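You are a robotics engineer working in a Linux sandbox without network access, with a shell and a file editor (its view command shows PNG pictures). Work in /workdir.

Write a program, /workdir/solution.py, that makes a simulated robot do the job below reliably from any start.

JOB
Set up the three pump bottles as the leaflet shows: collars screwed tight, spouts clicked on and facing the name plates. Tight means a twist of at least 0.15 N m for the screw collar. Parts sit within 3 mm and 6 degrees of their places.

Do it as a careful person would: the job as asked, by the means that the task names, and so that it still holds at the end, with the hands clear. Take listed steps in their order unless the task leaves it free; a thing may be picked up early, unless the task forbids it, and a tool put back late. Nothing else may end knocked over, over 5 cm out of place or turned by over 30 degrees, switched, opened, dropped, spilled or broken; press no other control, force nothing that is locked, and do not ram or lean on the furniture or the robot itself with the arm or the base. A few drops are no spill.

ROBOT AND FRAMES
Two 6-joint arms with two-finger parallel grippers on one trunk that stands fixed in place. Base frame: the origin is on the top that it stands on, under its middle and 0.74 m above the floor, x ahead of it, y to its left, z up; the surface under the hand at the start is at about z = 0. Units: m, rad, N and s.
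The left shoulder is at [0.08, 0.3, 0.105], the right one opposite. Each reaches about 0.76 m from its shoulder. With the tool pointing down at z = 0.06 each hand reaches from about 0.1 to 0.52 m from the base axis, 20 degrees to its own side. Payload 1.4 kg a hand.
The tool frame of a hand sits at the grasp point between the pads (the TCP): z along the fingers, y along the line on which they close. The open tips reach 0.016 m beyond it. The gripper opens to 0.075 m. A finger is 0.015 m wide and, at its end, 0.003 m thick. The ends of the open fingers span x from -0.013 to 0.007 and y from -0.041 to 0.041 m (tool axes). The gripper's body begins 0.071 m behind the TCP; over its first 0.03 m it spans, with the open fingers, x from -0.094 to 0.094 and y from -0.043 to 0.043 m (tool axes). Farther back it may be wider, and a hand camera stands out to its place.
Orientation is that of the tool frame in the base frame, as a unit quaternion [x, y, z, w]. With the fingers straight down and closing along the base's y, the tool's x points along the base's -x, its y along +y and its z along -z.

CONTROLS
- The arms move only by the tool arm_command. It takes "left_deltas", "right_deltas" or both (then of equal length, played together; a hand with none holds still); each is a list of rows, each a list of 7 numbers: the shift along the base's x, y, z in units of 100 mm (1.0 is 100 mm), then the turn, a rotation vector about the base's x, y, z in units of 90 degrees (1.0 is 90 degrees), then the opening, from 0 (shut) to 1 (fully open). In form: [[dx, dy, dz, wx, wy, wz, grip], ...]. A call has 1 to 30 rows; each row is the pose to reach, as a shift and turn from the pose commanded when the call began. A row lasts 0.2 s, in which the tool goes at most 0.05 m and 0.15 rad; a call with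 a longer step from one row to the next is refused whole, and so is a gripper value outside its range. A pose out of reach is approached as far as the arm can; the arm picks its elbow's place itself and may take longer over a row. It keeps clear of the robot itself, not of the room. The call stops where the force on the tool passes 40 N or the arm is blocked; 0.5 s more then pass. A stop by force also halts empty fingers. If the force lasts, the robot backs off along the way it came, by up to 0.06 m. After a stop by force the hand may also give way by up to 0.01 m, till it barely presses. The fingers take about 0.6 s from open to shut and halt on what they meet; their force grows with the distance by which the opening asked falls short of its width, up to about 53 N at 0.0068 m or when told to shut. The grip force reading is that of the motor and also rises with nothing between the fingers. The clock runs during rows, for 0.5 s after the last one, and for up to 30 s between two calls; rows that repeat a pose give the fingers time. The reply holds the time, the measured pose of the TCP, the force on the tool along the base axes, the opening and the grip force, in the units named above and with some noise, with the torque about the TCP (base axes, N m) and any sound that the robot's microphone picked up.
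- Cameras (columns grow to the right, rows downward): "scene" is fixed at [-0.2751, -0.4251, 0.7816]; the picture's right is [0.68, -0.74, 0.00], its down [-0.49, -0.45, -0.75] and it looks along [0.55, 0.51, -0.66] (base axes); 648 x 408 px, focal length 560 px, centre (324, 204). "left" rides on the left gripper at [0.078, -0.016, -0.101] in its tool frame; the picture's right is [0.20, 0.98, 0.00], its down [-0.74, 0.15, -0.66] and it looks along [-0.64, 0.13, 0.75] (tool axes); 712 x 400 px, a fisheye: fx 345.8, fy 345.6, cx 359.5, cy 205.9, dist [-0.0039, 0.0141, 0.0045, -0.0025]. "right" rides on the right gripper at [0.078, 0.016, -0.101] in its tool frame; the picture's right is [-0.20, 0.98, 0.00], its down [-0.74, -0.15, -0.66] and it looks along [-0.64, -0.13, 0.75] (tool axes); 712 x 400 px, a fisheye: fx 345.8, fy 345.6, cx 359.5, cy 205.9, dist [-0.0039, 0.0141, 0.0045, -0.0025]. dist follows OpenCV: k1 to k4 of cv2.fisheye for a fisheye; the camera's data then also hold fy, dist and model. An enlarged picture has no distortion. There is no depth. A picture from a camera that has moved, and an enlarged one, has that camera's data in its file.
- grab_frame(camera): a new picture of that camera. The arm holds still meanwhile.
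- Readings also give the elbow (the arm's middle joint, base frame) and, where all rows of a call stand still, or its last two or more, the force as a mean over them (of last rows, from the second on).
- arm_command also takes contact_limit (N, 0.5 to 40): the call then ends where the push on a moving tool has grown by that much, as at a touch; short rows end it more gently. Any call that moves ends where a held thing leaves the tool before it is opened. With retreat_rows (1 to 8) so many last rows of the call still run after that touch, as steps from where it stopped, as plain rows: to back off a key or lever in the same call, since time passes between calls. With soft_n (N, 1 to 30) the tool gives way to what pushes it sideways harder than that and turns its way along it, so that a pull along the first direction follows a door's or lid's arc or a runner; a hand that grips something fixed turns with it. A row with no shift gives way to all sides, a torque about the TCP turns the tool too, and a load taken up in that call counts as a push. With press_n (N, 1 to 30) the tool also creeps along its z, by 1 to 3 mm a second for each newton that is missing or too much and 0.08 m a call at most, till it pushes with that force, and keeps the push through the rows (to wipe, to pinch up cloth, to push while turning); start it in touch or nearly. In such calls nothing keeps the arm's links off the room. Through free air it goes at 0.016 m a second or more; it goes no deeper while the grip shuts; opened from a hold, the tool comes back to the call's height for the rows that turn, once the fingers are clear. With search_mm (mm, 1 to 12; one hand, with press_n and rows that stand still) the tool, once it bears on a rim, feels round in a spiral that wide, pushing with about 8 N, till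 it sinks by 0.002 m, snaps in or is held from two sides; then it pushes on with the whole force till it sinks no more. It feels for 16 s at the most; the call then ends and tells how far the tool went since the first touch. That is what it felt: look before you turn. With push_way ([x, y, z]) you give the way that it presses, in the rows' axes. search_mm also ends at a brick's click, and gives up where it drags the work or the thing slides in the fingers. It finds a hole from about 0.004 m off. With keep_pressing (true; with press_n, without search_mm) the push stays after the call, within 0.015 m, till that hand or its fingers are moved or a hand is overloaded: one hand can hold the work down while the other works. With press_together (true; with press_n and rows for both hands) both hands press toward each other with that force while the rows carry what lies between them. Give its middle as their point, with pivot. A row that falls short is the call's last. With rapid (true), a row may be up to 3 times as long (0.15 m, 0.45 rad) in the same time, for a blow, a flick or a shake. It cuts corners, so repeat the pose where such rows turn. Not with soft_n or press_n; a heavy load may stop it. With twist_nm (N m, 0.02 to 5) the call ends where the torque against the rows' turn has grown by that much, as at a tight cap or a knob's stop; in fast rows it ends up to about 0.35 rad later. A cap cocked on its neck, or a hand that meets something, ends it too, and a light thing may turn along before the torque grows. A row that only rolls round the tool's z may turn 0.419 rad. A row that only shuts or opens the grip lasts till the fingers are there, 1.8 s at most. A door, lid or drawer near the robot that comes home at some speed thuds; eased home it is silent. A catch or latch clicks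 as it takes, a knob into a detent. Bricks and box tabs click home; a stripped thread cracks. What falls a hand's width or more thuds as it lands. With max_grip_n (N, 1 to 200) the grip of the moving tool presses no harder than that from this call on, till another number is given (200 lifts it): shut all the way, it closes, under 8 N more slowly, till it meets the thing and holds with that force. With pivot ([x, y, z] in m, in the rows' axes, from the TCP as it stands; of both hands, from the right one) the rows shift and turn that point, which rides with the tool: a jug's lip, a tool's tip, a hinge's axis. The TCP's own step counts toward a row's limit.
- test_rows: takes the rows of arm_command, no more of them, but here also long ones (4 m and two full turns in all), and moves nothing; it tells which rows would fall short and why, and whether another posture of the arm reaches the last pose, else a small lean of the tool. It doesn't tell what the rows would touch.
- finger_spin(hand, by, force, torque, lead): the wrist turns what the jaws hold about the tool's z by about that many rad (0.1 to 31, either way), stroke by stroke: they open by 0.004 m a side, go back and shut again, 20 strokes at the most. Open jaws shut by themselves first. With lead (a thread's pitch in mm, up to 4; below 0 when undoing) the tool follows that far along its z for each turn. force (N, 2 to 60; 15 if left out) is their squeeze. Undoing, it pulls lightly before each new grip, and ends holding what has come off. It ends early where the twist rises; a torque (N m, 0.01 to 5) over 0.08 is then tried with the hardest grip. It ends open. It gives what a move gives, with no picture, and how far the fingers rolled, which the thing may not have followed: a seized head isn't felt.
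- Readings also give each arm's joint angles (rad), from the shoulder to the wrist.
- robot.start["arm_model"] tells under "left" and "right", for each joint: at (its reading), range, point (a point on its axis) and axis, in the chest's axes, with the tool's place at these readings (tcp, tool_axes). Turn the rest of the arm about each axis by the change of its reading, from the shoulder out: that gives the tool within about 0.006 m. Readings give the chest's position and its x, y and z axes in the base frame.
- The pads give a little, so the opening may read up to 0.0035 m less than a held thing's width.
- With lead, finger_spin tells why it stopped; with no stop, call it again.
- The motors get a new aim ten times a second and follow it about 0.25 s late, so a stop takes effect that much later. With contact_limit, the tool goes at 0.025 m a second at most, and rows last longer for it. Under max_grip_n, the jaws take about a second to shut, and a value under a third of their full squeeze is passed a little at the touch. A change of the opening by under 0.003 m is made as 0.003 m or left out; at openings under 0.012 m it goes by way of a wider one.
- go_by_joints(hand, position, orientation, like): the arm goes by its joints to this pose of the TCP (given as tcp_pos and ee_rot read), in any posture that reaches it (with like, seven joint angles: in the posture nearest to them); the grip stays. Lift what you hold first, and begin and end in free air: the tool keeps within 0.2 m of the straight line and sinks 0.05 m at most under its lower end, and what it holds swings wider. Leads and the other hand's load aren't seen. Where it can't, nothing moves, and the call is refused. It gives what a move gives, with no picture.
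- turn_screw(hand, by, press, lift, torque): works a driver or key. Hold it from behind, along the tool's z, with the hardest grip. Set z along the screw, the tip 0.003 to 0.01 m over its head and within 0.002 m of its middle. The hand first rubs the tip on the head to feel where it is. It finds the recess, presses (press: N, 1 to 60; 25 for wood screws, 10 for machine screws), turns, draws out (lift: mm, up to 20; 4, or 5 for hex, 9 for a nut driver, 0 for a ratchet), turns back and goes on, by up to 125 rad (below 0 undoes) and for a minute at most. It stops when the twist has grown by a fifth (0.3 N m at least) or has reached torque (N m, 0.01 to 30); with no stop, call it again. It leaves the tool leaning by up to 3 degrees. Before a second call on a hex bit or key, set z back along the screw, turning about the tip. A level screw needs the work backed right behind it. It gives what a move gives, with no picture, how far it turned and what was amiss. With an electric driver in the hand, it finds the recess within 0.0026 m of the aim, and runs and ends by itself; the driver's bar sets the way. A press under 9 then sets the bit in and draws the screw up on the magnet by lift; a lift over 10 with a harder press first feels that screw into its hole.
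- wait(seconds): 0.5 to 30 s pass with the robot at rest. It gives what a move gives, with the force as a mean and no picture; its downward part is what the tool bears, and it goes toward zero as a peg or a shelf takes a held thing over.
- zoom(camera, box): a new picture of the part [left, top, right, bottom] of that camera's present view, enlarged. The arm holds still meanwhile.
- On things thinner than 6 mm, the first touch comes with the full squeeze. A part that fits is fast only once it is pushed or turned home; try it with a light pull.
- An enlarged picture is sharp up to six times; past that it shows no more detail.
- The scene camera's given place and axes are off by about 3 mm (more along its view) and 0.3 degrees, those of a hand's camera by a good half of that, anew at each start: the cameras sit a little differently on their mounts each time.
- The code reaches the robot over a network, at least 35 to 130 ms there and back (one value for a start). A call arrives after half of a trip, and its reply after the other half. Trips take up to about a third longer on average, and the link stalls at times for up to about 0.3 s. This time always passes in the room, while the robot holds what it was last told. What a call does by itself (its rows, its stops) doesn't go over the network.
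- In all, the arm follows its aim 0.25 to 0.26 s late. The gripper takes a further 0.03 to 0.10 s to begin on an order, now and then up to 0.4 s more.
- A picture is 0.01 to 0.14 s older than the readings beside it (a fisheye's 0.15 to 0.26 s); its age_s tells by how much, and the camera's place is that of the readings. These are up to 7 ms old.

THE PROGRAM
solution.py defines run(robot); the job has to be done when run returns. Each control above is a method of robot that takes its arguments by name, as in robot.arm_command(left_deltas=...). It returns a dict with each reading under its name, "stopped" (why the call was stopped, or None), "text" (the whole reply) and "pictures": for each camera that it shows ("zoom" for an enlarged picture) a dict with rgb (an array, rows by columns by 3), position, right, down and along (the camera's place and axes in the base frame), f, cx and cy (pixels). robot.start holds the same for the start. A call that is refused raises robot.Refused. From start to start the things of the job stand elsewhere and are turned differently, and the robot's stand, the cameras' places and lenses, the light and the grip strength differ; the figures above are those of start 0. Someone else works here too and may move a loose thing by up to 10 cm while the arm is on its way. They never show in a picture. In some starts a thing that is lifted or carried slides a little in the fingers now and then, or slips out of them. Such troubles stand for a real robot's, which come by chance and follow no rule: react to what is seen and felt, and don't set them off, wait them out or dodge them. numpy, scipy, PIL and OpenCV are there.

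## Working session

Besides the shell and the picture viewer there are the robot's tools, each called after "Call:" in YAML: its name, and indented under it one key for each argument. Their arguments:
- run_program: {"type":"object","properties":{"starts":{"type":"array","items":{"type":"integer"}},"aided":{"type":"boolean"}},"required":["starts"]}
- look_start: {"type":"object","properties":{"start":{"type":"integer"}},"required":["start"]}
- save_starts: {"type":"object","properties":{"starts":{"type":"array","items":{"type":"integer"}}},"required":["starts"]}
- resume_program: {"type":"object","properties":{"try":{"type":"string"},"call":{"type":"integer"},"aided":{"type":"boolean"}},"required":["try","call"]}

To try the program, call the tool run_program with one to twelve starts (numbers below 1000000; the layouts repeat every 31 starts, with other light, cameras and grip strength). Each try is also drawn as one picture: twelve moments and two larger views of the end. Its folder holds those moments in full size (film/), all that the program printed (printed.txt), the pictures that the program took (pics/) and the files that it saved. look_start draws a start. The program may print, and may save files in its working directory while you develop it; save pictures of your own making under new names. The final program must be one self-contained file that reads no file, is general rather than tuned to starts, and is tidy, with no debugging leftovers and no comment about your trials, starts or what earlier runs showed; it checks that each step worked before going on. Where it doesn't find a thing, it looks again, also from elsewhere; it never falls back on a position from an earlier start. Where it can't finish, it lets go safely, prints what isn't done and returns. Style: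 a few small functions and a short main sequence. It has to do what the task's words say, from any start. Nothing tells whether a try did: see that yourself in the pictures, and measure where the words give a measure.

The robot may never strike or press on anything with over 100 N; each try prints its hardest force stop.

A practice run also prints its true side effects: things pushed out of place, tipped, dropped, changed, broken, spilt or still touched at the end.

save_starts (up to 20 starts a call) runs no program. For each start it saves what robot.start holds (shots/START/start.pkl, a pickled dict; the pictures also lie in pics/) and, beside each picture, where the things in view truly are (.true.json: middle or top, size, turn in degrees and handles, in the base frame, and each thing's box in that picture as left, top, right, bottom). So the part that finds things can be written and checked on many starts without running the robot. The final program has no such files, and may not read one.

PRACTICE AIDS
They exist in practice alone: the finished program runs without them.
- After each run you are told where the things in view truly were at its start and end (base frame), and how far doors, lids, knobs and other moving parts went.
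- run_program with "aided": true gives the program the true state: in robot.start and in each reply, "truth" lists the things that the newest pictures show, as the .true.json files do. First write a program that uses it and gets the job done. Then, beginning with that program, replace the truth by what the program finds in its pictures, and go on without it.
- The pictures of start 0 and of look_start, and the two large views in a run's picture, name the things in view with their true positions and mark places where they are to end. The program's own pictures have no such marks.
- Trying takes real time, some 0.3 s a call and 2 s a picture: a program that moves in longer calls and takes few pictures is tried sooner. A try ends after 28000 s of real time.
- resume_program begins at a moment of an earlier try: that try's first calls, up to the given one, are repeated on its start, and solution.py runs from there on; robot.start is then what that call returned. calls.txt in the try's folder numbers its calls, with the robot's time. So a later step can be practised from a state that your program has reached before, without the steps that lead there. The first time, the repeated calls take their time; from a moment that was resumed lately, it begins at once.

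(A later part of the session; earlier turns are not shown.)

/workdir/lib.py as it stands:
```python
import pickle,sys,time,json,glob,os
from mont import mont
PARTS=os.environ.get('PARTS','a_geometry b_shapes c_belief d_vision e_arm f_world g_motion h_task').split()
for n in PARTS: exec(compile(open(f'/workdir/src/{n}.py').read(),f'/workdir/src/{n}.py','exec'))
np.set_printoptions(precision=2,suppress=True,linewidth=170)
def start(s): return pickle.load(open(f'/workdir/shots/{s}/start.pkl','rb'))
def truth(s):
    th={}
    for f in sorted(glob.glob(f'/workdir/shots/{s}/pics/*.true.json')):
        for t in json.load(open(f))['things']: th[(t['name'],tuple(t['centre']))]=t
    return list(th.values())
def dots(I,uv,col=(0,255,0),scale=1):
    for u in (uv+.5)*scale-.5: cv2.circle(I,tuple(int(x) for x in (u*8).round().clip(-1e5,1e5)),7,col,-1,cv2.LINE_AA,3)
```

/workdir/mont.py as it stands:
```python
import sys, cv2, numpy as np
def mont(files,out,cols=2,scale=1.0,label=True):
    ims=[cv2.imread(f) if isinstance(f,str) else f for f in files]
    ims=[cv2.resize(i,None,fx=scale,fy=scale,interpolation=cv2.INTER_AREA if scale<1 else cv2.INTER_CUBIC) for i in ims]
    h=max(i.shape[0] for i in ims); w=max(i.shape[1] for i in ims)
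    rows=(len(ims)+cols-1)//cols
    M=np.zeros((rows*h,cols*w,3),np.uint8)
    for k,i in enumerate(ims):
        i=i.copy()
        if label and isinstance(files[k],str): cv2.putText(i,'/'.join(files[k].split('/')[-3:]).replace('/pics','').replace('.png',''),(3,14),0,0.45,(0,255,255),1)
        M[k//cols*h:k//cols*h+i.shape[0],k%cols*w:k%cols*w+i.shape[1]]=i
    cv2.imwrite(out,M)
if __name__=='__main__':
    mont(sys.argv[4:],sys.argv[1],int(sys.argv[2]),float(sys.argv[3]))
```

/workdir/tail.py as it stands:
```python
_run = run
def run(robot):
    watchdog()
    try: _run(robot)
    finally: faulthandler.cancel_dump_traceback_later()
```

View /tmp/m.png

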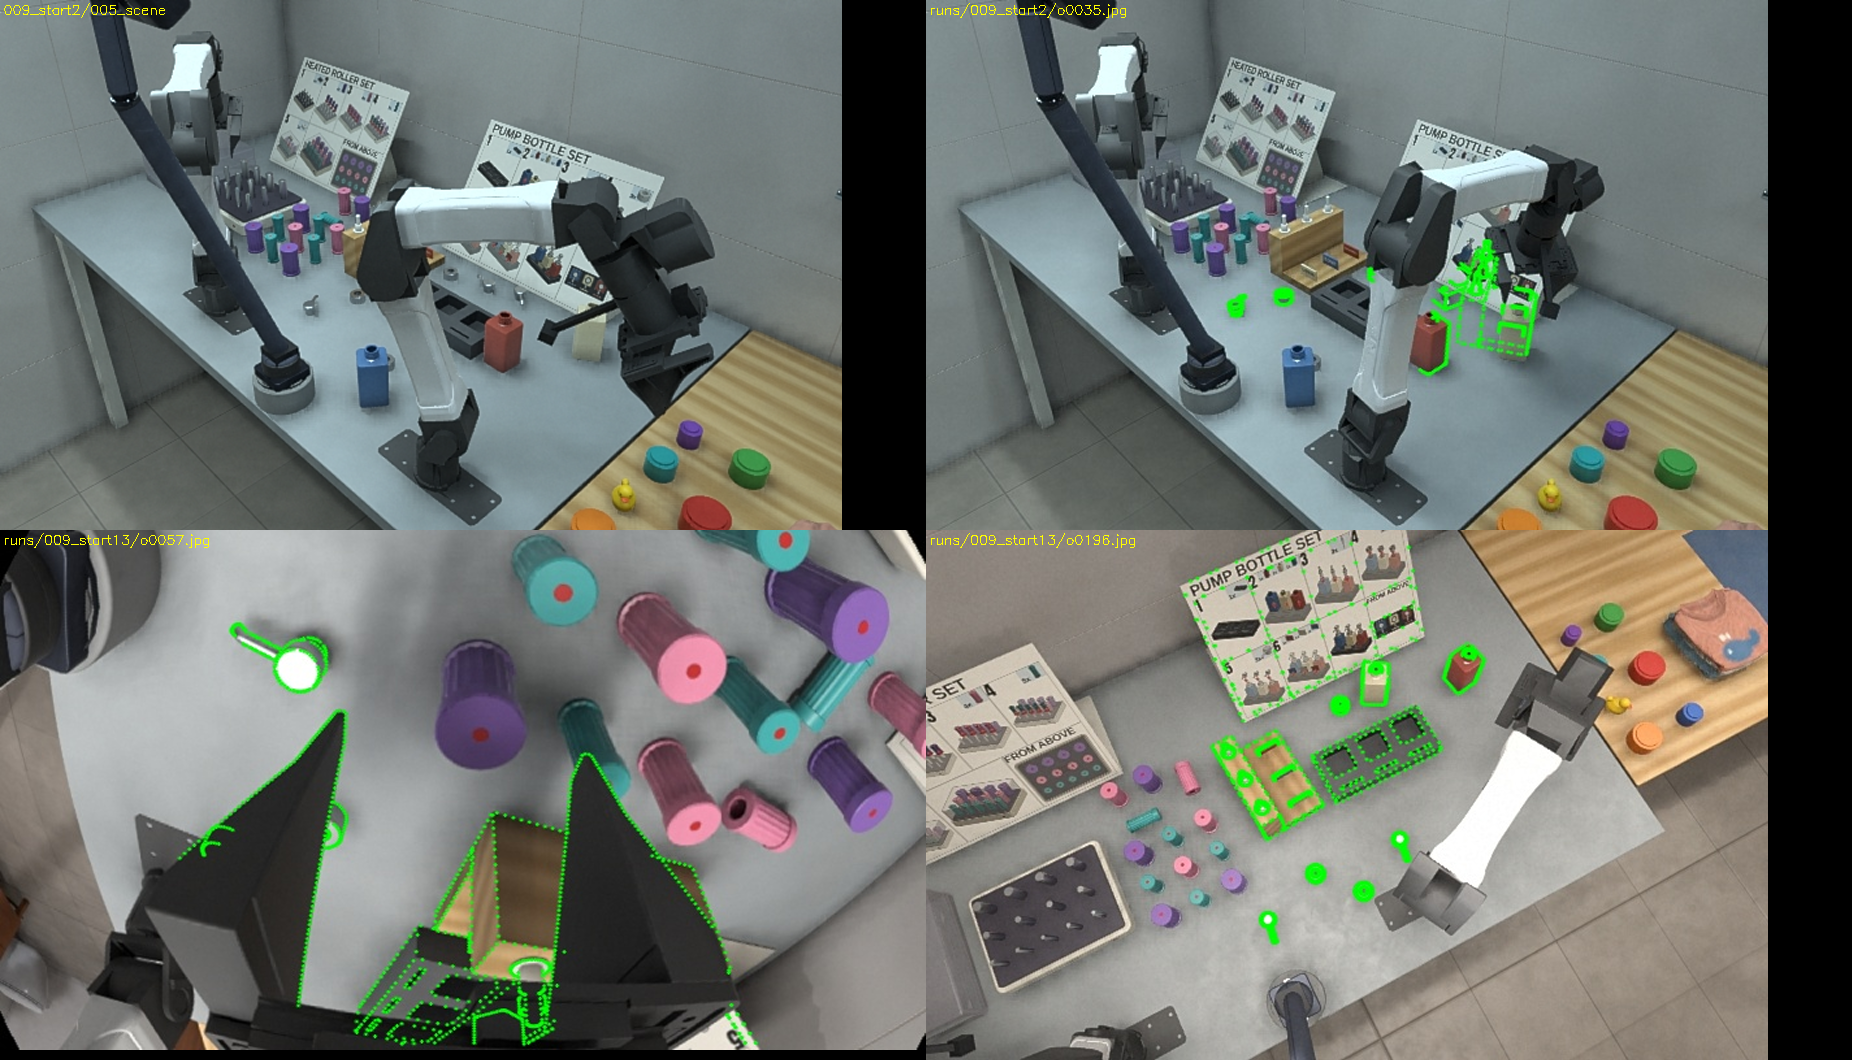

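```bash
cd /workdir && ls -la . src runs | head -100 && wc -l src/* dev.py tail.py x*.py t_*.py lib.py && cat build.sh
```

```text
.:
total 352
drwxr-xr-x  9 agent agent  4096 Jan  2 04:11 .
drwxr-xr-x 22 root  root   4096 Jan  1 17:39 ..
drwxr-xr-x  2 agent agent  4096 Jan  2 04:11 __pycache__
-rw-r--r--  1 agent agent 95479 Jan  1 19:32 arm1.pkl
-rw-r--r--  1 agent agent 37046 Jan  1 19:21 ba.pkl
-rw-r--r--  1 agent agent  1382 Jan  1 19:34 base1.py
-rwxr-xr-x  1 agent agent   171 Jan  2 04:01 build.sh
-rw-r--r--  1 agent agent  4603 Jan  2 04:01 dev.py
-rw-r--r--  1 agent agent  2838 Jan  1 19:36 fing.py
-rw-r--r--  1 agent agent  2000 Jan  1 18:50 kin.py
-rw-r--r--  1 agent agent   768 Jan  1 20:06 lib.py
-rw-r--r--  1 agent agent   815 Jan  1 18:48 mont.py
drwxr-xr-x  2 agent agent  4096 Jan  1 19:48 old
drwxr-xr-x  2 agent agent  4096 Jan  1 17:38 pics
drwxr-xr-x 16 agent agent  4096 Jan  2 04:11 runs
drwxr-xr-x 22 agent agent  4096 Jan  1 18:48 shots
-rw-r--r--  1 agent agent 63316 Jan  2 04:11 solution.py
drwxr-xr-x  2 agent agent  4096 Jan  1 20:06 src
drwxr-xr-x  3 agent agent  4096 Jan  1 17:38 start0
-rw-r--r--  1 agent agent  2705 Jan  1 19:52 t_cal.py
-rw-r--r--  1 agent agent  1043 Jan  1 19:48 t_col.py
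-rw-r--r--  1 agent agent  1147 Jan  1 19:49 t_env.py
-rw-r--r--  1 agent agent   862 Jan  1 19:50 t_env2.py
-rw-r--r--  1 agent agent  1853 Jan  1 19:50 t_env3.py
-rw-r--r--  1 agent agent  3203 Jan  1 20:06 t_fake.py
-rw-r--r--  1 agent agent   891 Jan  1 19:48 t_ik.py
-rw-r--r--  1 agent agent   896 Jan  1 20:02 t_k.py
-rw-r--r--  1 agent agent  1268 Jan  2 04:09 t_model.py
-rw-r--r--  1 agent agent  2252 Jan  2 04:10 t_model2.py
-rw-r--r--  1 agent agent   911 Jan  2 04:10 t_model3.py
-rw-r--r--  1 agent agent  1009 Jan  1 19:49 t_scan.py
-rw-r--r--  1 agent agent   924 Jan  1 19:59 t_top.py
-rw-r--r--  1 agent agent   355 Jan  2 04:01 t_x2.py
-rw-r--r--  1 agent agent  1529 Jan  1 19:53 t_zoom.py
-rw-r--r--  1 agent agent   119 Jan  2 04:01 tail.py
-rw-r--r--  1 agent agent  8966 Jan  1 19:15 vis0.py
-rw-r--r--  1 agent agent  1137 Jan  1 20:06 x1.py
-rw-r--r--  1 agent agent  1966 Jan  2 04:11 x2.py

runs:
total 64
drwxr-xr-x 16 agent agent 4096 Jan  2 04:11 .
drwxr-xr-x  9 agent agent 4096 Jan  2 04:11 ..
drwxr-xr-x  4 agent agent 4096 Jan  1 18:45 001_start0
drwxr-xr-x  4 agent agent 4096 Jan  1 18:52 003_start1
drwxr-xr-x  4 agent agent 4096 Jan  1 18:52 003_start7
drwxr-xr-x  4 agent agent 4096 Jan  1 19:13 004_start5
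drwxr-xr-x  4 agent agent 4096 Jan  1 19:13 004_start7
drwxr-xr-x  4 agent agent 4096 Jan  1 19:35 005_start7
drwxr-xr-x  4 agent agent 4096 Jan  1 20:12 006_start12
drwxr-xr-x  4 agent agent 4096 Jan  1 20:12 006_start7
drwxr-xr-x  4 agent agent 4096 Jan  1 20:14 007_start12
drwxr-xr-x  4 agent agent 4096 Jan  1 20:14 007_start7
drwxr-xr-x  4 agent agent 4096 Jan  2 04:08 008_start38
drwxr-xr-x  4 agent agent 4096 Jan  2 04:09 008_start43
drwxr-xr-x  4 agent agent 4096 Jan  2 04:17 009_start13
drwxr-xr-x  4 agent agent 4096 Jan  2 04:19 009_start2

src:
total 80
drwxr-xr-x 2 agent agent 4096 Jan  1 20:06 .
drwxr-xr-x 9 agent agent 4096 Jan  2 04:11 ..
-rw-r--r-- 1 agent agent 2796 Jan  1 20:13 a_geometry.py
-rw-r--r-- 1 agent agent 9272 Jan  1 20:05 b_shapes.py
-rw-r--r-- 1 agent agent 3358 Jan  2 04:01 c_belief.py
-rw-r--r-- 1 agent agent 9189 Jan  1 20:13 d_vision.py
-rw-r--r-- 1 agent agent 7909 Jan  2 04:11 e_arm.py
-rw-r--r-- 1 agent agent 9120 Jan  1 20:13 f_world.py
-rw-r--r-- 1 agent agent 8450 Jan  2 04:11 g_motion.py
-rw-r--r-- 1 agent agent 6534 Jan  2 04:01 h_task.py
   87 src/a_geometry.py
  160 src/b_shapes.py
   92 src/c_belief.py
  175 src/d_vision.py
  140 src/e_arm.py
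  162 src/f_world.py
  148 src/g_motion.py
  140 src/h_task.py
   66 dev.py
    5 tail.py
   18 x1.py
   29 x2.py
   42 t_cal.py
   18 t_col.py
   15 t_env.py
   15 t_env2.py
   31 t_env3.py
   52 t_fake.py
   18 t_ik.py
   16 t_k.py
   22 t_model.py
   31 t_model2.py
   17 t_model3.py
   15 t_scan.py
   18 t_top.py
    9 t_x2.py
   22 t_zoom.py
   13 lib.py
 1576 total
#!/bin/bash
# build.sh experiment.py : dev build
cd /workdir; cat src/[a-z]_*.py dev.py "$@" tail.py > solution.py; python3 -m py_compile solution.py && wc -l solution.py
```

```bash
cd /workdir && cat src/a_geometry* src/b_shapes* src/c_belief*
```

```text
"""Set up three pump bottles in their tray, in the leaflet's order.

The arms are soft and their readings are off by degrees, so the program keeps one Kalman filter over
the cameras, the arms' errors and every part.  It is fed by fitting the parts' edges to pictures.
"""
import collections
import itertools
from functools import partial

import cv2
import numpy as np
from scipy.spatial.transform import Rotation

MM, DEG = 1e-3, np.pi / 180
inv, norm = np.linalg.inv, np.linalg.norm


# ---------------------------------------------------------------- poses (4 x 4, or stacks of them)

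def pose(shift=(0, 0, 0), turn=(0, 0, 0)):
    shift, turn = np.broadcast_arrays(np.array(shift, float), np.array(turn, float))
    T = np.zeros(shift.shape[:-1] + (4, 4))
    T[..., :3, :3] = Rotation.from_rotvec(turn.reshape(-1, 3).copy()).as_matrix().reshape(T[..., :3, :3].shape)
    T[..., :3, 3], T[..., 3, 3] = shift, 1
    return T


def at(x=0, y=0, z=0, yaw=0):
    x, y, z, yaw = np.broadcast_arrays(x, y, z, yaw)
    return pose(np.stack([x, y, z], -1), yaw[..., None] * [0, 0, 1])


def moved(d):
    return pose(d[..., :3], d[..., 3:])


def twist(T):
    turn = Rotation.from_matrix(T[..., :3, :3].reshape(-1, 3, 3)).as_rotvec()
    return np.concatenate([T[..., :3, 3], turn.reshape(T.shape[:-2] + (3,))], -1)


def raised(T, height):
    return at(z=height) @ T


def line(poses):
    """Closely spaced poses on the straight lines through these."""
    return np.vstack([a @ moved(np.linspace(0, 1, 16)[:, None] * twist(inv(a) @ b)) for a, b in zip(poses, poses[1:])])


def resampled(rows, lengths, fractions):
    """The polyline through the rows, whose pieces have these lengths, at fractions of its whole length."""
    marks = np.r_[0, np.cumsum(lengths + 1e-9)]
    return np.array([np.interp(fractions * marks[-1], marks, column) for column in rows.T]).T


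def apply(T, points):
    return points @ T[..., :3, :3].swapaxes(-1, -2) + T[..., None, :3, 3]


def placed(T, balls):
    centres = apply(T, balls[:, :3])
    return np.concatenate([centres, np.broadcast_to(balls[:, 3:], centres.shape[:-1] + (1,))], -1)


def lattice(region, step, z=0):
    return np.array(list(itertools.product(*[np.arange(low, high, step) for low, high in zip(*region)], [z])))


def unit(v):
    return v / np.maximum(norm(v, axis=-1, keepdims=True), 1e-12)


def heading(T):
    return np.arctan2(T[..., 1, 0], T[..., 0, 0])


def pointing(yaw, tilt):
    """Tool orientation: fingers down, tilted up toward the direction yaw."""
    return at(yaw=yaw) @ pose(turn=(np.pi - np.asarray(tilt))[..., None] * [0, 1, 0])


def doubt(xy=0, z=0, tilt=0, yaw=0):
    """Standard deviations of a pose, from mm and degrees."""
    return np.array([xy * MM, xy * MM, z * MM, tilt * DEG, tilt * DEG, yaw * DEG])


# ---------------------------------------------------------------- shapes (sizes in mm)

def ring(a, b, r, z, steps):
    """Outline of an a x b rectangle with corner radius r."""
    corners = np.repeat([[1, 1], [-1, 1], [-1, -1], [1, -1]], steps + 1, 0) * [a / 2 - r, b / 2 - r]
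    angle = (np.arange(4)[:, None] + np.linspace(0, 1, steps + 1)).ravel() * np.pi / 2
    return np.c_[corners + r * np.c_[np.cos(angle), np.sin(angle)], np.full(len(angle), z)]


def loft(rings, kinds, place=np.eye(4), step=3):
    """Edge points of the surface through the rings: position, direction, both face normals, sharpness.

    An inner ring is of kind s (sharp), o (seen only as an outline) or - (never seen)."""
    V = apply(place, np.array(rings, float) * MM)
    W = np.roll(V, -1, 1)
    N = unit(np.cross(W[1:] - V[:-1], V[1:] - W[:-1]))
    lines = [(V[i + 1, j], W[i + 1, j], N[i, j], N[i + 1, j], kind == 's')
             for i, kind in enumerate(kinds) if kind != '-' for j in range(V.shape[1])]
    lines += [(V[i, j], V[i + 1, j], N[i, j - 1], N[i, j], N[i, j - 1] @ N[i, j] < .5)
              for i, j in np.ndindex(N.shape[:2]) if abs(N[i, j - 1] @ N[i, j]) < .99999]
    return np.array([[*(a + (b - a) * (k + .5) / n), *unit(b - a), *n1, *n2, sharp]
                     for a, b, n1, n2, sharp in lines
                     for n in [max(1, round(norm(b - a) / MM / step))] for k in range(n)])


def lathe(profile, kinds, place=np.eye(4), step=3):
    angle = np.arange(40) * np.pi / 20
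    return loft([np.c_[np.cos(angle), np.sin(angle), np.ones(40)] * [max(r, .01), max(r, .01), z]
                 for r, z in profile], kinds, place, step)


def block(a, b, height, place=np.eye(4), step=3):
    sizes = (.01, .01, 0), (a, b, 0), (a, b, height), (.01, .01, height)
    return loft([ring(a, b, 0, z, 0) for a, b, z in sizes], 'ss', place, step)


def rim(a, b, r, place):
    edges = loft([ring(a + 2, b + 2, r + 1, 0, 2), ring(a, b, r, 0, 2), ring(a, b, r, -1, 2)], 's', place, 4)
    return edges[edges[:, 12] > 0]


def prism(a, b, r, bottom, top, x=0, y=0):
    """A solid with rounded upright edges: its centre's pose and [half sizes, radius]."""
    return at(x * MM, y * MM, (bottom + top) / 2 * MM), np.array([a / 2, b / 2, (top - bottom) / 2, r]) * MM


def drum(r, bottom, top):
    return prism(2 * r, 2 * r, r, bottom, top)


def finger_edges(side):
    rings = [[[6.5, y, z], [x, inner + (y - inner) * taper, z], [x, inner, z], [6.5, inner, z]]
             for z, x, y, inner, taper in FINGER]
    edges = loft(rings + [np.mean(rings[-1], 0) + np.array(rings[-1]) * [.01, .01, 0]], '--o', step=1.5)
    return edges[edges[:, 2] > -.05] * [1, side, 1, 1, side, 1, 1, side, 1, 1, side, 1, 0]


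def hidden(eye, points, solids, grow):
    """Which points lie in or behind one of the solids."""
    covered = np.zeros(len(points), bool)
    for place, size in solids:
        near, far = apply(inv(place), eye[None])[0], apply(inv(place), points)
        reach = np.abs(FACES) @ (size[:3] - [size[3], size[3], 0]) + size[3] * (FACES[:, 2] == 0) + grow
        slope = (far - near) @ FACES.T + 1e-12
        cut = (reach - FACES @ near) / slope
        covered |= np.where(slope < 0, cut, 0).max(1) < np.where(slope > 0, cut, 1).min(1)
    return covered


def gaps(balls, solids):
    """How far each sphere [x, y, z, radius] is from the nearest solid."""
    gap, centres = np.ones(balls.shape[:-1]), balls[..., :3].reshape(-1, 3)
    low, high = centres.min(0), centres.max(0)
    for place, (a, b, c, r) in solids:
        if norm(place[:3, 3] - place[:3, 3].clip(low, high)) > norm([a, b, c]) + .07:
            continue
        x, y, z = abs(place[:3, :3].T @ (centres - place[:3, 3]).T) - np.c_[[a - r, b - r, c]]
        flat = np.hypot(np.maximum(x, 0), np.maximum(y, 0)) + np.minimum(np.maximum(x, y), 0) - r
        distance = np.hypot(np.maximum(flat, 0), np.maximum(z, 0)) + np.minimum(np.maximum(flat, z), 0)
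        gap = np.minimum(gap, distance.reshape(gap.shape) - balls[..., 3])
    return gap


class Shape:
    """Edges for the cameras, solids for the planner, and the yaws (degrees) to try when searching."""

    def __init__(self, edges, solids, middle=(0, 0, 0), yaws=(0,)):
        self.edges, self.solids, self.middle = np.vstack(edges), solids, np.array(middle) * MM
        self.radius = norm(self.edges[:, :3] - self.middle, axis=1).max()
        self.rests = at(yaw=np.array(yaws) * DEG)
        self.balls = np.vstack([self.filled(*solid) for solid in solids] + [np.zeros((0, 4))])

    @staticmethod
    def filled(place, size):
        r = max(size[:3].min(), size[:3].max() / 6)
        spans = [np.linspace(r - half, half - r, int(half / r + .7)) if half > 1.3 * r else [0] for half in size[:3]]
        centres = apply(place, np.array(list(itertools.product(*spans))))
        return np.c_[centres, np.full(len(centres), r)]

    def facing(self, eye):
        """The edges that show from there: sharp ones and outlines."""
        view = eye - self.edges[:, :3]
        first, second = (view * self.edges[:, 6:9]).sum(1) > 0, (view * self.edges[:, 9:12]).sum(1) > 0
        edges = self.edges[np.where(self.edges[:, 12] > 0, first | second, first ^ second)]
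        return edges[~hidden(eye, edges[:, :3], self.solids, -.6 * MM)]


class Part(Shape):
    """A shape that is handled: the grip is at a height over its foot, that deep beyond the TCP."""

    def __init__(self, *shape, height, depth, width, force, sides, symmetric):
        super().__init__(*shape)
        self.width, self.gape, self.force, self.symmetric = width * MM, (width + 18) * MM, force, symmetric
        self.centre, self.turns = at(z=height * MM), at(yaw=np.array(sides if symmetric else [0]) * DEG)
        self.grasps = self.centre @ pointing(np.array(sides) * DEG, TILTS[:, None]) @ at(z=-depth * MM)


TILTS = np.array([-45, -30, -15, 0, 10, 20, 30, 40, 50, 60, 75, 90]) * DEG
SIDES = np.arange(16) * np.pi / 8
FACES = np.vstack([np.c_[np.cos(SIDES), np.sin(SIDES), np.zeros(16)], [[0, 0, 1], [0, 0, -1]]])
FINGER = (-58, -69, 26.6, 3.5, .6), (-35, -49, 17, 2.4, .6), (-12, -30, 7.6, 1.3, .6), (14.6, -5.4, 2.8, 0, 1)
TRAY_TOP = 33.7
POCKETS = {'blue': 75, 'cream': 0, 'red': -75}
TRAY = Shape([block(100, 230, TRAY_TOP, step=4)]
             + [rim(a, b, r, at(x * MM, y * MM, TRAY_TOP * MM)) for y in POCKETS.values()
                for a, b, r, x in ((52.2, 52.2, 4, 14), (5.4, 45.6, 1.5, -37))],
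             [prism(100, 230, 0, 0, TRAY_TOP)], (0, 0, 30), range(-9, 10, 3))
RACK = Shape([block(180, 88, 18, at(y=-.0185), 6), block(180, 40, 98, at(y=.0425), 6)],
             [prism(180, 85, 0, 0, 18, y=-20), prism(180, 40, 0, 0, 98, y=42.5)], (0, 0, 18), range(-30, 31, 3))
BOTTLE = Part([loft([ring(49 - 2 * d, 49 - 2 * d, 5.6 - d, z, 4) for d, z in
                     ((3, 0), (1, 0), (0, 1.5), (0, 86.5), (1, 88), (3, 88))], 'oooo', step=4),
               lathe([(11.4, 91), (11.4, 103), (10.4, 104), (8, 104), (8, 103.5)], 'oos')],
              [prism(49, 49, 5.6, 0, 88), drum(11.4, 88, 104)], (0, 0, 60), range(0, 90, 10),
              height=72, depth=0, width=49, force=25, sides=range(0, 360, 90), symmetric=True)
PUMP = Part([lathe([(0, 88), (11.2, 88), (11.2, 90), (6.9, 90), (6.9, 103), (5.9, 104), (4, 104), (4, 123.2),
                    (3.2, 124), (0, 124)], 'os-oo-oo')],
            [drum(2.5, 0, 60), drum(6.9, 60, 104), drum(11.2, 88, 90), drum(4, 104, 124)], (0, 0, 95),
            height=100.5, depth=10, width=13.8, force=20, sides=range(0, 360, 15), symmetric=True)
COLLAR = Part([lathe([(0, 0), (15.7, 0), (15.7, 15.9), (14.9, 16.7), (7.3, 16.7), (7.3, 16.2)], 'ooss')],
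              [drum(15.7, 0, 16.7)], (0, 0, 10),
              height=11, depth=10, width=31.4, force=25, sides=range(0, 360, 15), symmetric=True)
NOZZLE = pose((0, 0, .0171), (0, 90 * DEG, 0))
SPOUT = Part([lathe([(0, 0), (9, 0), (9, 11.8), (12.5, 11.8), (12.5, 21.5), (11.6, 22.4), (0, 22.4)], 'o-oos'),
              lathe([(3.1, 13.5), (3.1, 33)], '', NOZZLE, 1),
              lathe([(3, 1), (2.9, 8), (0, 8)], 'o', pose((.034, 0, .0171), (0, 125 * DEG, 0)), 1)],
             [drum(9, 0, 11.8), drum(12.5, 11.8, 22.4), (NOZZLE @ at(z=.025), np.array([3.1, 3.1, 13, 3.1]) * MM)],
             (0, 0, 16), range(0, 360, 10), height=16, depth=10, width=25, force=40,
             sides=(-30, -15, 0, 15, 30, 150, 165, 180, 195, 210), symmetric=False)
PLATE = Part([block(4, 43.8, 31.8)], [prism(4, 43.8, 0, 0, 31.8)], (0, 0, 20),
             height=25, depth=10, width=43.8, force=15, sides=(0, 180), symmetric=False)
LEAN = pose((0, 0, .006), (0, 30 * DEG, 0))
LEAFLET = Shape([block(.1, w, h, LEAN @ at(0, y * MM, z * MM), 12) for w, h, y, z in
                 ((420, 297, 0, 0), (200, 257, 100, 8), (200, 257, 0, 8), (400, 129, 0, 8), (90, 40, -150, 42))],
                [(LEAN @ at(.021, 0, .145), np.array([.02, .21, .152, 0]))], (8, 0, 20), np.arange(-6, 7, 1.5))
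POLE = [drum(51, 0, 40), drum(36, 40, 95), (pose((-.078, 0, .31), (0, -18 * DEG, 0)), np.array([.02, .02, .26, .02]))]
# Left of the tray stand the things and the leaflet of another job.
NEIGHBOURS = [prism(340, 800, 0, 0, 70, 30, 733), (at(.2, .68) @ LEAFLET.solids[0][0], LEAFLET.solids[0][1])]
TABLE = np.array([[-.37, -.41], [.27, .45]])


# ---------------------------------------------------------------- the Kalman filter

class Belief:
    """Mean x and covariance P of all errors.  A pose is a function of x, or of a stack X of such."""

    def __init__(self):
        self.x, self.P = np.zeros(0), np.zeros((0, 0))

    def add(self, sigma):
        block = slice(len(self.x), len(self.x) + len(sigma))
        self.x, self.P = np.pad(self.x, (0, len(sigma))), np.pad(self.P, (0, len(sigma)))
        self.fade(block, 0, sigma)
        return block

    def fade(self, block, keep, sigma):
        self.x[block] *= keep
        self.P[block] *= keep
        self.P[:, block] *= keep
        self.P[block, block] += np.diag(np.square(sigma))

    def linear(self, function):
        """The pose at the mean, and how its twist changes with x."""
        T = function(self.x + 1e-6 * np.eye(len(self.x) + 1, len(self.x), -1))
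        return T[0], twist(inv(T[0]) @ T[1:]).T / 1e-6

    def fuse(self, J, H, b):
        """Take in a measurement of J dx, given as information matrix H and vector b."""
        gain = self.P @ J.T @ inv(np.eye(len(H)) + H @ J @ self.P @ J.T)
        self.x = self.x + gain @ b
        P = self.P - gain @ H @ J @ self.P
        self.P = (P + P.T) / 2

    def pin(self, function, sigma):
        """Take in that the pose is the identity, to within sigma."""
        T, J = self.linear(function)
        H = np.diag(1 / np.square(sigma))
        self.fuse(J, H, H @ twist(inv(T)))


class Frame:
    """An uncertain pose that rides on a parent (None: the table)."""

    def __init__(self, belief, parent, rest, sigma):
        self.belief, self.block = belief, belief.add(sigma)
        self.parent, self.rest = parent, rest

    def pose(self, X=None):
        T = self.rest @ moved((self.belief.x if X is None else X)[..., self.block])
        return T if self.parent is None else self.parent.pose(X) @ T

    def seen_from(self, other):
        return self.pose if other is None else lambda X=None: inv(other.pose(X)) @ self.pose(X)

    def put(self, parent, rest, sigma):
        self.parent, self.rest = parent, rest
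        self.belief.fade(self.block, 0, sigma)

    def loosen(self, sigma):
        self.belief.fade(self.block, 1, sigma)

    def attach(self, parent, sigma):
        """Change the parent and keep the pose."""
        rest, J = self.belief.linear(self.seen_from(parent))
        change = np.eye(J.shape[1])
        change[self.block] = J
        self.belief.P = change @ self.belief.P @ change.T
        self.belief.x[self.block] = 0
        self.parent, self.rest = parent, rest
        self.loosen(sigma)


class Thing(Frame):
    def __init__(self, belief, name, shape, parent=None):
        super().__init__(belief, parent, None, doubt(.1))
        self.name, self.shape, self.tints = name, shape, []

    def known(self):
        return self.rest is not None and (not isinstance(self.parent, Thing) or self.parent.known())

    def middle(self):
        return apply(self.pose(), self.shape.middle[None])[0]

    def halo(self):
        """Points just outside the thing's edges."""
        edges = self.shape.edges
        return apply(self.pose(), edges[:, :3] + 4 * MM * unit(edges[:, 6:9] + edges[:, 9:12]))

    def solids(self):
        T = self.pose()
        return [(T @ place, size) for place, size in self.shape.solids]
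```

```bash
cd /workdir && cat src/d_vision* src/e_arm*
```

```text
# ---------------------------------------------------------------- fitting shapes to pictures

# Information matrix and vector, the twist found, the share of edges that agree, and the share in view.
Fit = collections.namedtuple('Fit', 'H b twist agreement shown')


def camera_pose(data):
    axes = Rotation.from_matrix(np.c_[data['right'], data['down'], data['along']])
    return pose(data['position'], axes.as_rotvec())


def thinned(rows, limit):
    return rows[np.linspace(0, len(rows) - 1, min(limit, len(rows))).astype(int)]


class Picture:
    """All poses and points here are in the camera's frame."""

    def __init__(self, data):
        self.data, self.f, self.size = data, data['f'], np.array(data['rgb'].shape[1::-1])
        image = cv2.GaussianBlur(16 * np.sqrt(data['rgb'].astype(np.float32) + 4), (0, 0), 1)
        self.dx, self.dy = (cv2.Sobel(image, -1, i, 1 - i, scale=1 / 8) for i in (1, 0))
        self.smooth, self.white = cv2.blur(data['rgb'], (3, 3)), 0
        self.maps, self.solids, self.balls = {}, [], np.zeros((0, 4))

    def project(self, points):
        data, scale = self.data, 1 / np.maximum(points[..., 2], 1e-3)
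        if 'dist' in data:
            radius = np.hypot(points[..., 0], points[..., 1]) + 1e-12
            angle = np.arctan2(radius, points[..., 2])
            scale = angle * np.polyval([*data['dist'][::-1], 1], angle ** 2) / radius
        return points[..., :2] * scale[..., None] * [self.f, data.get('fy', self.f)] + [data['cx'] - .5, data['cy'] - .5]

    def inside(self, points, margin=5):
        pixels = self.project(points)
        return (points[:, 2] > .3 * norm(points, axis=1)) & (pixels > margin).all(1) & (pixels < self.size - margin).all(1)

    def block(self, view, solids, balls):
        """Take note of what may hide things."""
        balls = placed(view, balls)
        self.solids = [(view @ place, size) for place, size in solids]
        self.balls = balls[norm(balls[:, :3], axis=1) > balls[:, 3] + .03]

    def clear(self, points):
        along = (points @ self.balls[:, :3].T / (points ** 2).sum(1)[:, None]).clip(0, 1)
        miss = norm(along[..., None] * points[:, None] - self.balls[:, :3], axis=2) - self.balls[:, 3]
        return (miss > MM).all(1) & ~hidden(np.zeros(3), points, self.solids, MM)

    def sees(self, points):
        shown = self.inside(points)
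        shown[shown] = self.clear(points[shown])
        return shown

    def visible(self, shape, T, limit=300):
        edges = shape.facing(inv(T)[:3, 3])
        shown = self.sees(apply(T, edges[:, :3]))
        return thinned(edges[shown], limit), shown.mean()

    def tints(self, points):
        """Log ratios of red and blue to green."""
        u, v = self.project(points).round().clip(0, self.size - 1).astype(int).T
        levels = np.log(self.smooth[v, u] + 4.)
        return levels[:, [0, 2]] - levels[:, 1:2] - self.white

    def outline(self, edges, T):
        """Pixels of the edge points and the edges' normals there."""
        pixels = self.project(apply(T, edges[:, :3]))
        along = unit(self.project(apply(T, edges[:, :3] + 1e-4 * edges[:, 3:6])) - pixels)
        return pixels, along[..., ::-1] * [-1, 1]

    def slopes(self, edges, T):
        """How far each edge point moves along its normal with each part of a twist of T."""
        pixels, normals = self.outline(edges, T)
        shifted = self.project(apply(T @ moved(1e-5 * np.eye(6)), edges[:, :3]))
        return ((shifted - pixels) * normals).sum(2).T / 1e-5

    @staticmethod
    def strength(dx, dy, cos, sin):
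        across, along = norm(dx * cos + dy * sin, axis=-1), norm(dy * cos - dx * sin, axis=-1)
        return np.maximum(across - along, 0)

    def edge_maps(self, blur):
        """For eight directions, how much nearer than usual each pixel is to an edge of that direction."""
        if not self.maps:
            self.maps[0] = []
            for cos, sin in np.float32(FACES[:8, :2]):
                m = self.strength(self.dx, self.dy, cos, sin)
                ahead, behind = (cv2.warpAffine(m, np.array([[1, 0, k * cos], [0, 1, k * sin]]), m.shape[::-1]) for k in (1, -1))
                self.maps[0].append((m > ahead) * (m >= behind) * m ** 2 / (m ** 2 + 4))
        if blur not in self.maps:
            near = [cv2.GaussianBlur(m, (0, 0), blur) for m in self.maps[0]]
            self.maps[blur] = np.minimum(np.array([m - cv2.blur(m, (10 * blur + 1,) * 2) for m in near]) * 2.5 * blur, .6)
        return self.maps[blur]

    def lookup(self, edges, T):
        pixels, normals = self.outline(edges, T)
        u, v = np.moveaxis(pixels.round().astype(int), -1, 0)
        return np.round(np.arctan2(normals[..., 1], normals[..., 0]) * 8 / np.pi).astype(int) % 8, v, u

    def agreement(self, maps, way, v, u):
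        v_in, u_in = v.clip(0, self.size[1] - 1), u.clip(0, self.size[0] - 1)
        return (maps[way, v_in, u_in] * (v == v_in) * (u == u_in)).mean(-1)

    def match(self, edges, T, sigma):
        """Offset along each normal to the best edge nearby, and its weight."""
        pixels, normals = self.outline(edges, T)
        steps = np.arange(-3 * sigma - 1, 3 * sigma + 1.1, .5)
        lines = [np.float32(pixels[:, None] + steps[:, None] * normals[:, None] + side * normals[:, None, ::-1] * [1, -1])
                 for side in (-1.5, 0, 1.5)]
        dx, dy = (sum(cv2.remap(g, line, None, cv2.INTER_LINEAR) for line in lines) / 3 for g in (self.dx, self.dy))
        profile = self.strength(dx, dy, normals[:, :1, None], normals[:, 1:, None])
        left, mid, right = profile[:, :-2], profile[:, 1:-1], profile[:, 2:]
        weight = (mid > left) * (mid >= right) * (mid > 1) * mid / (mid + 3) * np.exp(-.5 * (steps[1:-1] / sigma) ** 2)
        offset = steps[1:-1] + .25 * (left - right) / np.minimum(left - 2 * mid + right, -1e-6) * (weight > 0)
        best = np.arange(len(edges)), weight.argmax(1)
        return offset[best], weight[best]

    def search(self, edges, T, S):
        """The most likely twist of T under the prior covariance S, by narrowing a cloud of guesses."""
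        rng, G = np.random.default_rng(0), self.slopes(edges, T)
        root = np.linalg.cholesky(S + 1e-12 * np.eye(6))
        cloud = best = rng.standard_normal((3000, 6)) * 1.3
        for _ in range(6):
            spread = np.sqrt(np.mean((G @ root @ np.cov(cloud.T) * (G @ root)).sum(1)))
            if spread < 1.5:
                break
            maps = self.edge_maps(2 ** int(np.clip(np.log2(spread / 3), 0, 3)))
            merit = 60 * self.agreement(maps, *self.lookup(edges, T @ moved(cloud @ root.T))) - .5 * (cloud ** 2).sum(1)
            best = cloud[np.argsort(-merit)[:25]]
            cloud = np.repeat(best, 40, 0) + rng.multivariate_normal(np.zeros(6), .4 * np.cov(best.T), 1000)
        return root @ best[:5].mean(0) * (len(best) == 25)

    def fit(self, visible, T, S):
        """Fit edges near T, whose twist has the covariance S.  None if they are out of sight."""
        edges, _ = visible(T)
        if len(edges) < 12:
            return None
        d = self.search(thinned(edges, 100), T, S)
        fine = max(1, .3 * MM * self.f / np.median(norm(apply(T, edges[:, :3]), axis=1)))
        for sigma in np.array([2, 1.5, 1, 1]) * fine:
            place = T @ moved(d)
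            edges, shown = visible(place)
            if len(edges) < 12:
                return None
            (offset, weight), G = self.match(edges, place, sigma), self.slopes(edges, place)
            trust = weight * min(.5, 25 / len(edges)) / (.6 * fine) ** 2
            H, b = G.T * trust @ G, G.T * trust @ (offset + G @ d)
            d = S @ np.linalg.solve(np.eye(6) + H @ S, b)
        return Fit(H, b, d, np.mean(weight > .25), shown)

    def scan(self, shape, view, region):
        """Poses on the table inside the region (low and high corner) where the shape may be, best first."""
        step, found, height = 3 * MM, [], inv(view)[2, 3]
        n = int(np.clip(.04 * height / step, 4, 14))
        tile = lattice([[-n, -n], [n, n]], 1) * step
        for x, y, _ in lattice(region + n * step, 2 * n * step):
            middle = np.array([[x, y, shape.middle[2]]])
            spots = apply(view, middle + tile)
            keep = self.sees(spots) & (norm(spots, axis=1) < 2 * height + .05)
            if not keep.any():
                continue
            du, dv = (self.project(spots[keep]) - self.project(apply(view, middle))).round().astype(int).T[..., None]
            maps = self.edge_maps(2 ** int(np.clip(np.log2(step * self.f / norm(spots[0])), shape.radius > .06, 2)))
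            for rest in shape.rests:
                T = view @ at(x, y) @ rest
                way, v, u = self.lookup(thinned(shape.facing(inv(T)[:3, 3]), 90), T)
                scores = self.agreement(maps, way, v + dv, u + du)
                found.append((scores.max(), pose(tile[keep][scores.argmax()]) @ at(x, y) @ rest))
        best = []
        for score, T in sorted(found, key=lambda f: -f[0]):
            if len(best) < 10 and score > .05 and all(norm(T[:3, 3] - other[:3, 3]) > .02 for other in best):
                best.append(T)
        return best


# ---------------------------------------------------------------- an arm

JOINTS = [0, 1, 3, 4, 5, 6]
FRICTION = np.array([.34, 1., .9, .7, .6, .58]) * DEG
ARM_ERRORS = np.r_[np.array([2, 1, 1, 3.5, 2, 1.5]) * DEG, np.array([0, .3, .3, .5, .5, .3]),
                   np.array([.25, .1, .08, .08, .15, .1]) * DEG, doubt(6, 5, .8, 2), doubt(2, 2, .3, .5)]
USUAL_ERRORS = np.r_[0, 0, 0, 3.5 * DEG, np.zeros(14), .014, 0, -.003, 0, -.5 * DEG, np.zeros(7)]
OPEN = .075
WOBBLE = doubt(.5, .5, .12, .12)


def finger_balls():
    table, balls = np.array(FINGER), []
    for z in 13, 8, 2, -5, -13, -23, -35, -48, -62:
        back, outer, inner = (np.interp(z, table[:, 0], table[:, k]) for k in (1, 2, 3))
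        r = max(2.5, (outer - inner) / 2)
        balls += [(x, (outer + inner) / 2, z, r) for x in np.linspace(6.5 - r, back + r, int((6.5 - back) / (r + 2)) + 1)]
    return np.array(balls + [(-80, 14, -72, 16)]) * MM


def hand_balls(side):
    body = [(x, y, -92, 20) for x in (-76, -46, -16) for y in (-26, 0, 26)] + [(-44, 0, z, 35) for z in (-120, -150)]
    stalk = [(x, -side * (x + 20) * .16, -126, 13) for x in (0, 20, 40, 60)]
    return np.array(body + stalk + [(82, -16 * side, -112, 21)]) * MM


class Arm:
    """Kinematics with the estimated errors.  q are joint readings; each method takes stacks, too."""

    def __init__(self, belief, start, name):
        self.belief, self.name, self.side = belief, name, 1 if name == 'left' else -1
        model, chest = start['arm_model'][name], np.array(start['chest position'])
        self.zero, self.range, axes, points = (np.array(model[k])[JOINTS] for k in ('at', 'range', 'axis', 'point'))
        self.axes, self.points = unit(axes), points + chest
        self.screws = np.zeros((6, 4, 4))
        self.screws[:, :3, :3] = np.cross(np.eye(3), self.axes[:, None])
        self.screws[:, :3, 3] = -np.cross(self.axes, self.points)
        self.tool = pose(model['tcp'] + chest, Rotation.from_matrix(np.transpose(model['tool_axes'])).as_rotvec())
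        self.straight = np.r_[0, self.zero[1:3], np.pi - self.zero[1:3].sum(), np.pi / 2, 0]
        self.errors, self.wobble = belief.add(ARM_ERRORS), belief.add(WOBBLE)
        self.q = self.command = self.zero
        self.lead = np.array([-FRICTION, FRICTION])
        self.held, self.opening = None, OPEN
        self.fingers = [Thing(belief, 'finger', Shape([finger_edges(s)], []), self) for s in (1, -1)]
        self.read(start)
        self.camera = Frame(belief, self, inv(self.read_pose) @ camera_pose(start['pictures'][name]), doubt(1.5, 1.5, .2, .2))
        foot, shoulder, elbow, wrist, motor, _ = self.points
        bend = elbow + [.06, 0, .06]
        self.limbs = [np.vstack([np.c_[np.linspace(a, b, n), np.full(n, r)] for a, b, n, r in limb]) for limb in (
            [(foot * [1, 1, .5], shoulder, 2, .05)], [(shoulder, elbow, 7, .042)],
            [(elbow, bend, 2, .06), (bend, wrist, 6, .042)], [(wrist, motor, 3, .04)])]
        self.hand, self.finger = hand_balls(self.side), finger_balls()

    def links(self, q):
        angle = (q - self.zero)[..., None, None]
        turns = np.eye(4) + np.sin(angle) * self.screws + (1 - np.cos(angle)) * (self.screws @ self.screws)
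        return list(itertools.accumulate(np.moveaxis(turns, -3, 0), np.matmul))

    def fk(self, q):
        return self.links(q)[-1] @ self.tool

    def jacobian(self, q):
        """Rows: the tool's shift and turn in the base frame.  Columns: joints."""
        links = np.stack(self.links(q), -3)
        axes = (links[..., :3, :3] @ self.axes[..., None])[..., 0]
        lever = (links[..., 5:, :, :] @ self.tool)[..., :3, 3] - apply(links, self.points[:, None])[..., 0, :]
        return np.concatenate([np.cross(axes, lever), axes], -1).swapaxes(-1, -2)

    def ik(self, T):
        """Closed form: the last two axes meet, and the three before them are parallel."""
        links = self.links(self.straight)
        home, sign = links[-1] @ self.tool, np.sign(self.axes[[0, 4, 5], [2, 0, 2]])
        _, shoulder, elbow, wrist, motor, _ = [apply(link, p[None])[0] - self.points[0] for link, p in zip(links, self.points)]
        centre = np.r_[wrist[:2], motor[2]] + self.points[0]
        target = apply(T @ inv(home), centre[None])[..., 0, :] - self.points[0]
        swing = np.arctan2(target[..., 1], target[..., 0])
        R = (at(yaw=-swing) @ T @ inv(home))[..., :3, :3]
        pitch, roll = np.arctan2(R[..., 0, 2], R[..., 2, 2]), np.arctan2(R[..., 1, 0], R[..., 1, 1])
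        shoulder, upper, fore = (v[0] + 1j * v[2] for v in (shoulder, elbow - shoulder, wrist - elbow))
        span = norm(target[..., :2], axis=-1) + 1j * (target[..., 2] + (wrist[2] - motor[2]) * np.exp(-1j * pitch)) - shoulder
        cos = (abs(span) ** 2 + abs(upper) ** 2 - abs(fore) ** 2) / (2 * abs(span) * abs(upper))
        reached = abs(upper) * span / abs(span) * np.exp(1j * np.arccos(cos.clip(-1, 1)))
        first, second = np.angle(upper / reached), np.angle(fore / (span - reached))
        q = np.stack([sign[0] * swing, first, second - first, pitch - second,
                      -sign[1] * np.arcsin(R[..., 1, 2].clip(-1, 1)), sign[2] * roll], -1)
        return self.straight + q + 9 * (abs(cos) > .99)[..., None]

    def true_links(self, q, lag, X=None):
        X = self.belief.x if X is None else X
        offset, sag, play, base, tool = np.split(X[..., self.errors] + USUAL_ERRORS, 5, -1)
        J, T = self.jacobian(q), self.fk(q)
        weight = J[..., 2, :] + (J[..., 3:, :] * np.cross(T[..., :3, :3] @ [-.04, 0, -.12], [0, 0, 1])[..., None]).sum(-2)
        links = [moved(base) @ link for link in self.links(q + offset + .1 * sag * weight + play * np.tanh(lag / FRICTION))]
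        return links[:4] + [links[5] @ self.tool @ moved(tool + X[..., self.wobble])]

    def pose(self, X=None):
        return self.true_links(self.q, self.command - self.q, X)[-1]

    def joints_for(self, T, lag=0):
        """The readings at which the tool truly is at T."""
        aim = T
        for _ in range(3):
            q = self.ik(aim).clip(*self.range.T)
            aim = T @ inv(self.true_links(q, lag)[-1]) @ self.fk(q)
        return self.ik(aim)

    def lags(self, path):
        """How far the command must run ahead of each posture on the path, against the joints' friction."""
        anchor, lags = path[0], [(self.command - self.q).clip(*self.lead)]
        for q in path[1:]:
            turning = abs(q - anchor) > .12 * DEG
            lags.append(np.where(turning, np.where(q > anchor, self.lead[1], self.lead[0]), lags[-1]))
            anchor = np.where(turning, q, anchor)
        return np.array(lags)

    def strides(self, path):
        """The length of each piece of the path, as a share of the most that one row may do."""
        T = self.fk(path)
        steps = twist(inv(T[:-1]) @ T[1:])
        return np.maximum(norm(steps[:, :3], axis=1) / .05, norm(steps[:, 3:], axis=1) / .15)

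    def margin(self, q):
        return np.minimum(q - self.range[:, 0], self.range[:, 1] - q).min(-1)

    def balls(self, q, width, extra=()):
        """The arm as spheres [x, y, z, radius]."""
        fingers = [(self.finger + [0, width / 2, 0, 0]) * [1, side, 1, 1] for side in (1, -1)]
        groups = zip(self.true_links(q, 0), self.limbs + [np.vstack([self.hand, *fingers, *extra])])
        return np.concatenate([placed(link, balls) for link, balls in groups], -2)

    def read(self, reply):
        self.read_pose = pose(reply[self.name + '_tcp_pos'], Rotation.from_quat(reply[self.name + '_ee_rot']).as_rotvec())
        q = self.ik(self.read_pose)
        keep = np.exp(-norm(q - self.q) / .6)
        self.belief.fade(self.wobble, keep, WOBBLE * np.sqrt(1 - keep ** 2))
        self.q, self.width = q, reply[self.name + '_grip_width']
        for finger, side in zip(self.fingers, (1, -1)):
            finger.rest = at(y=side * self.width / 2)
```

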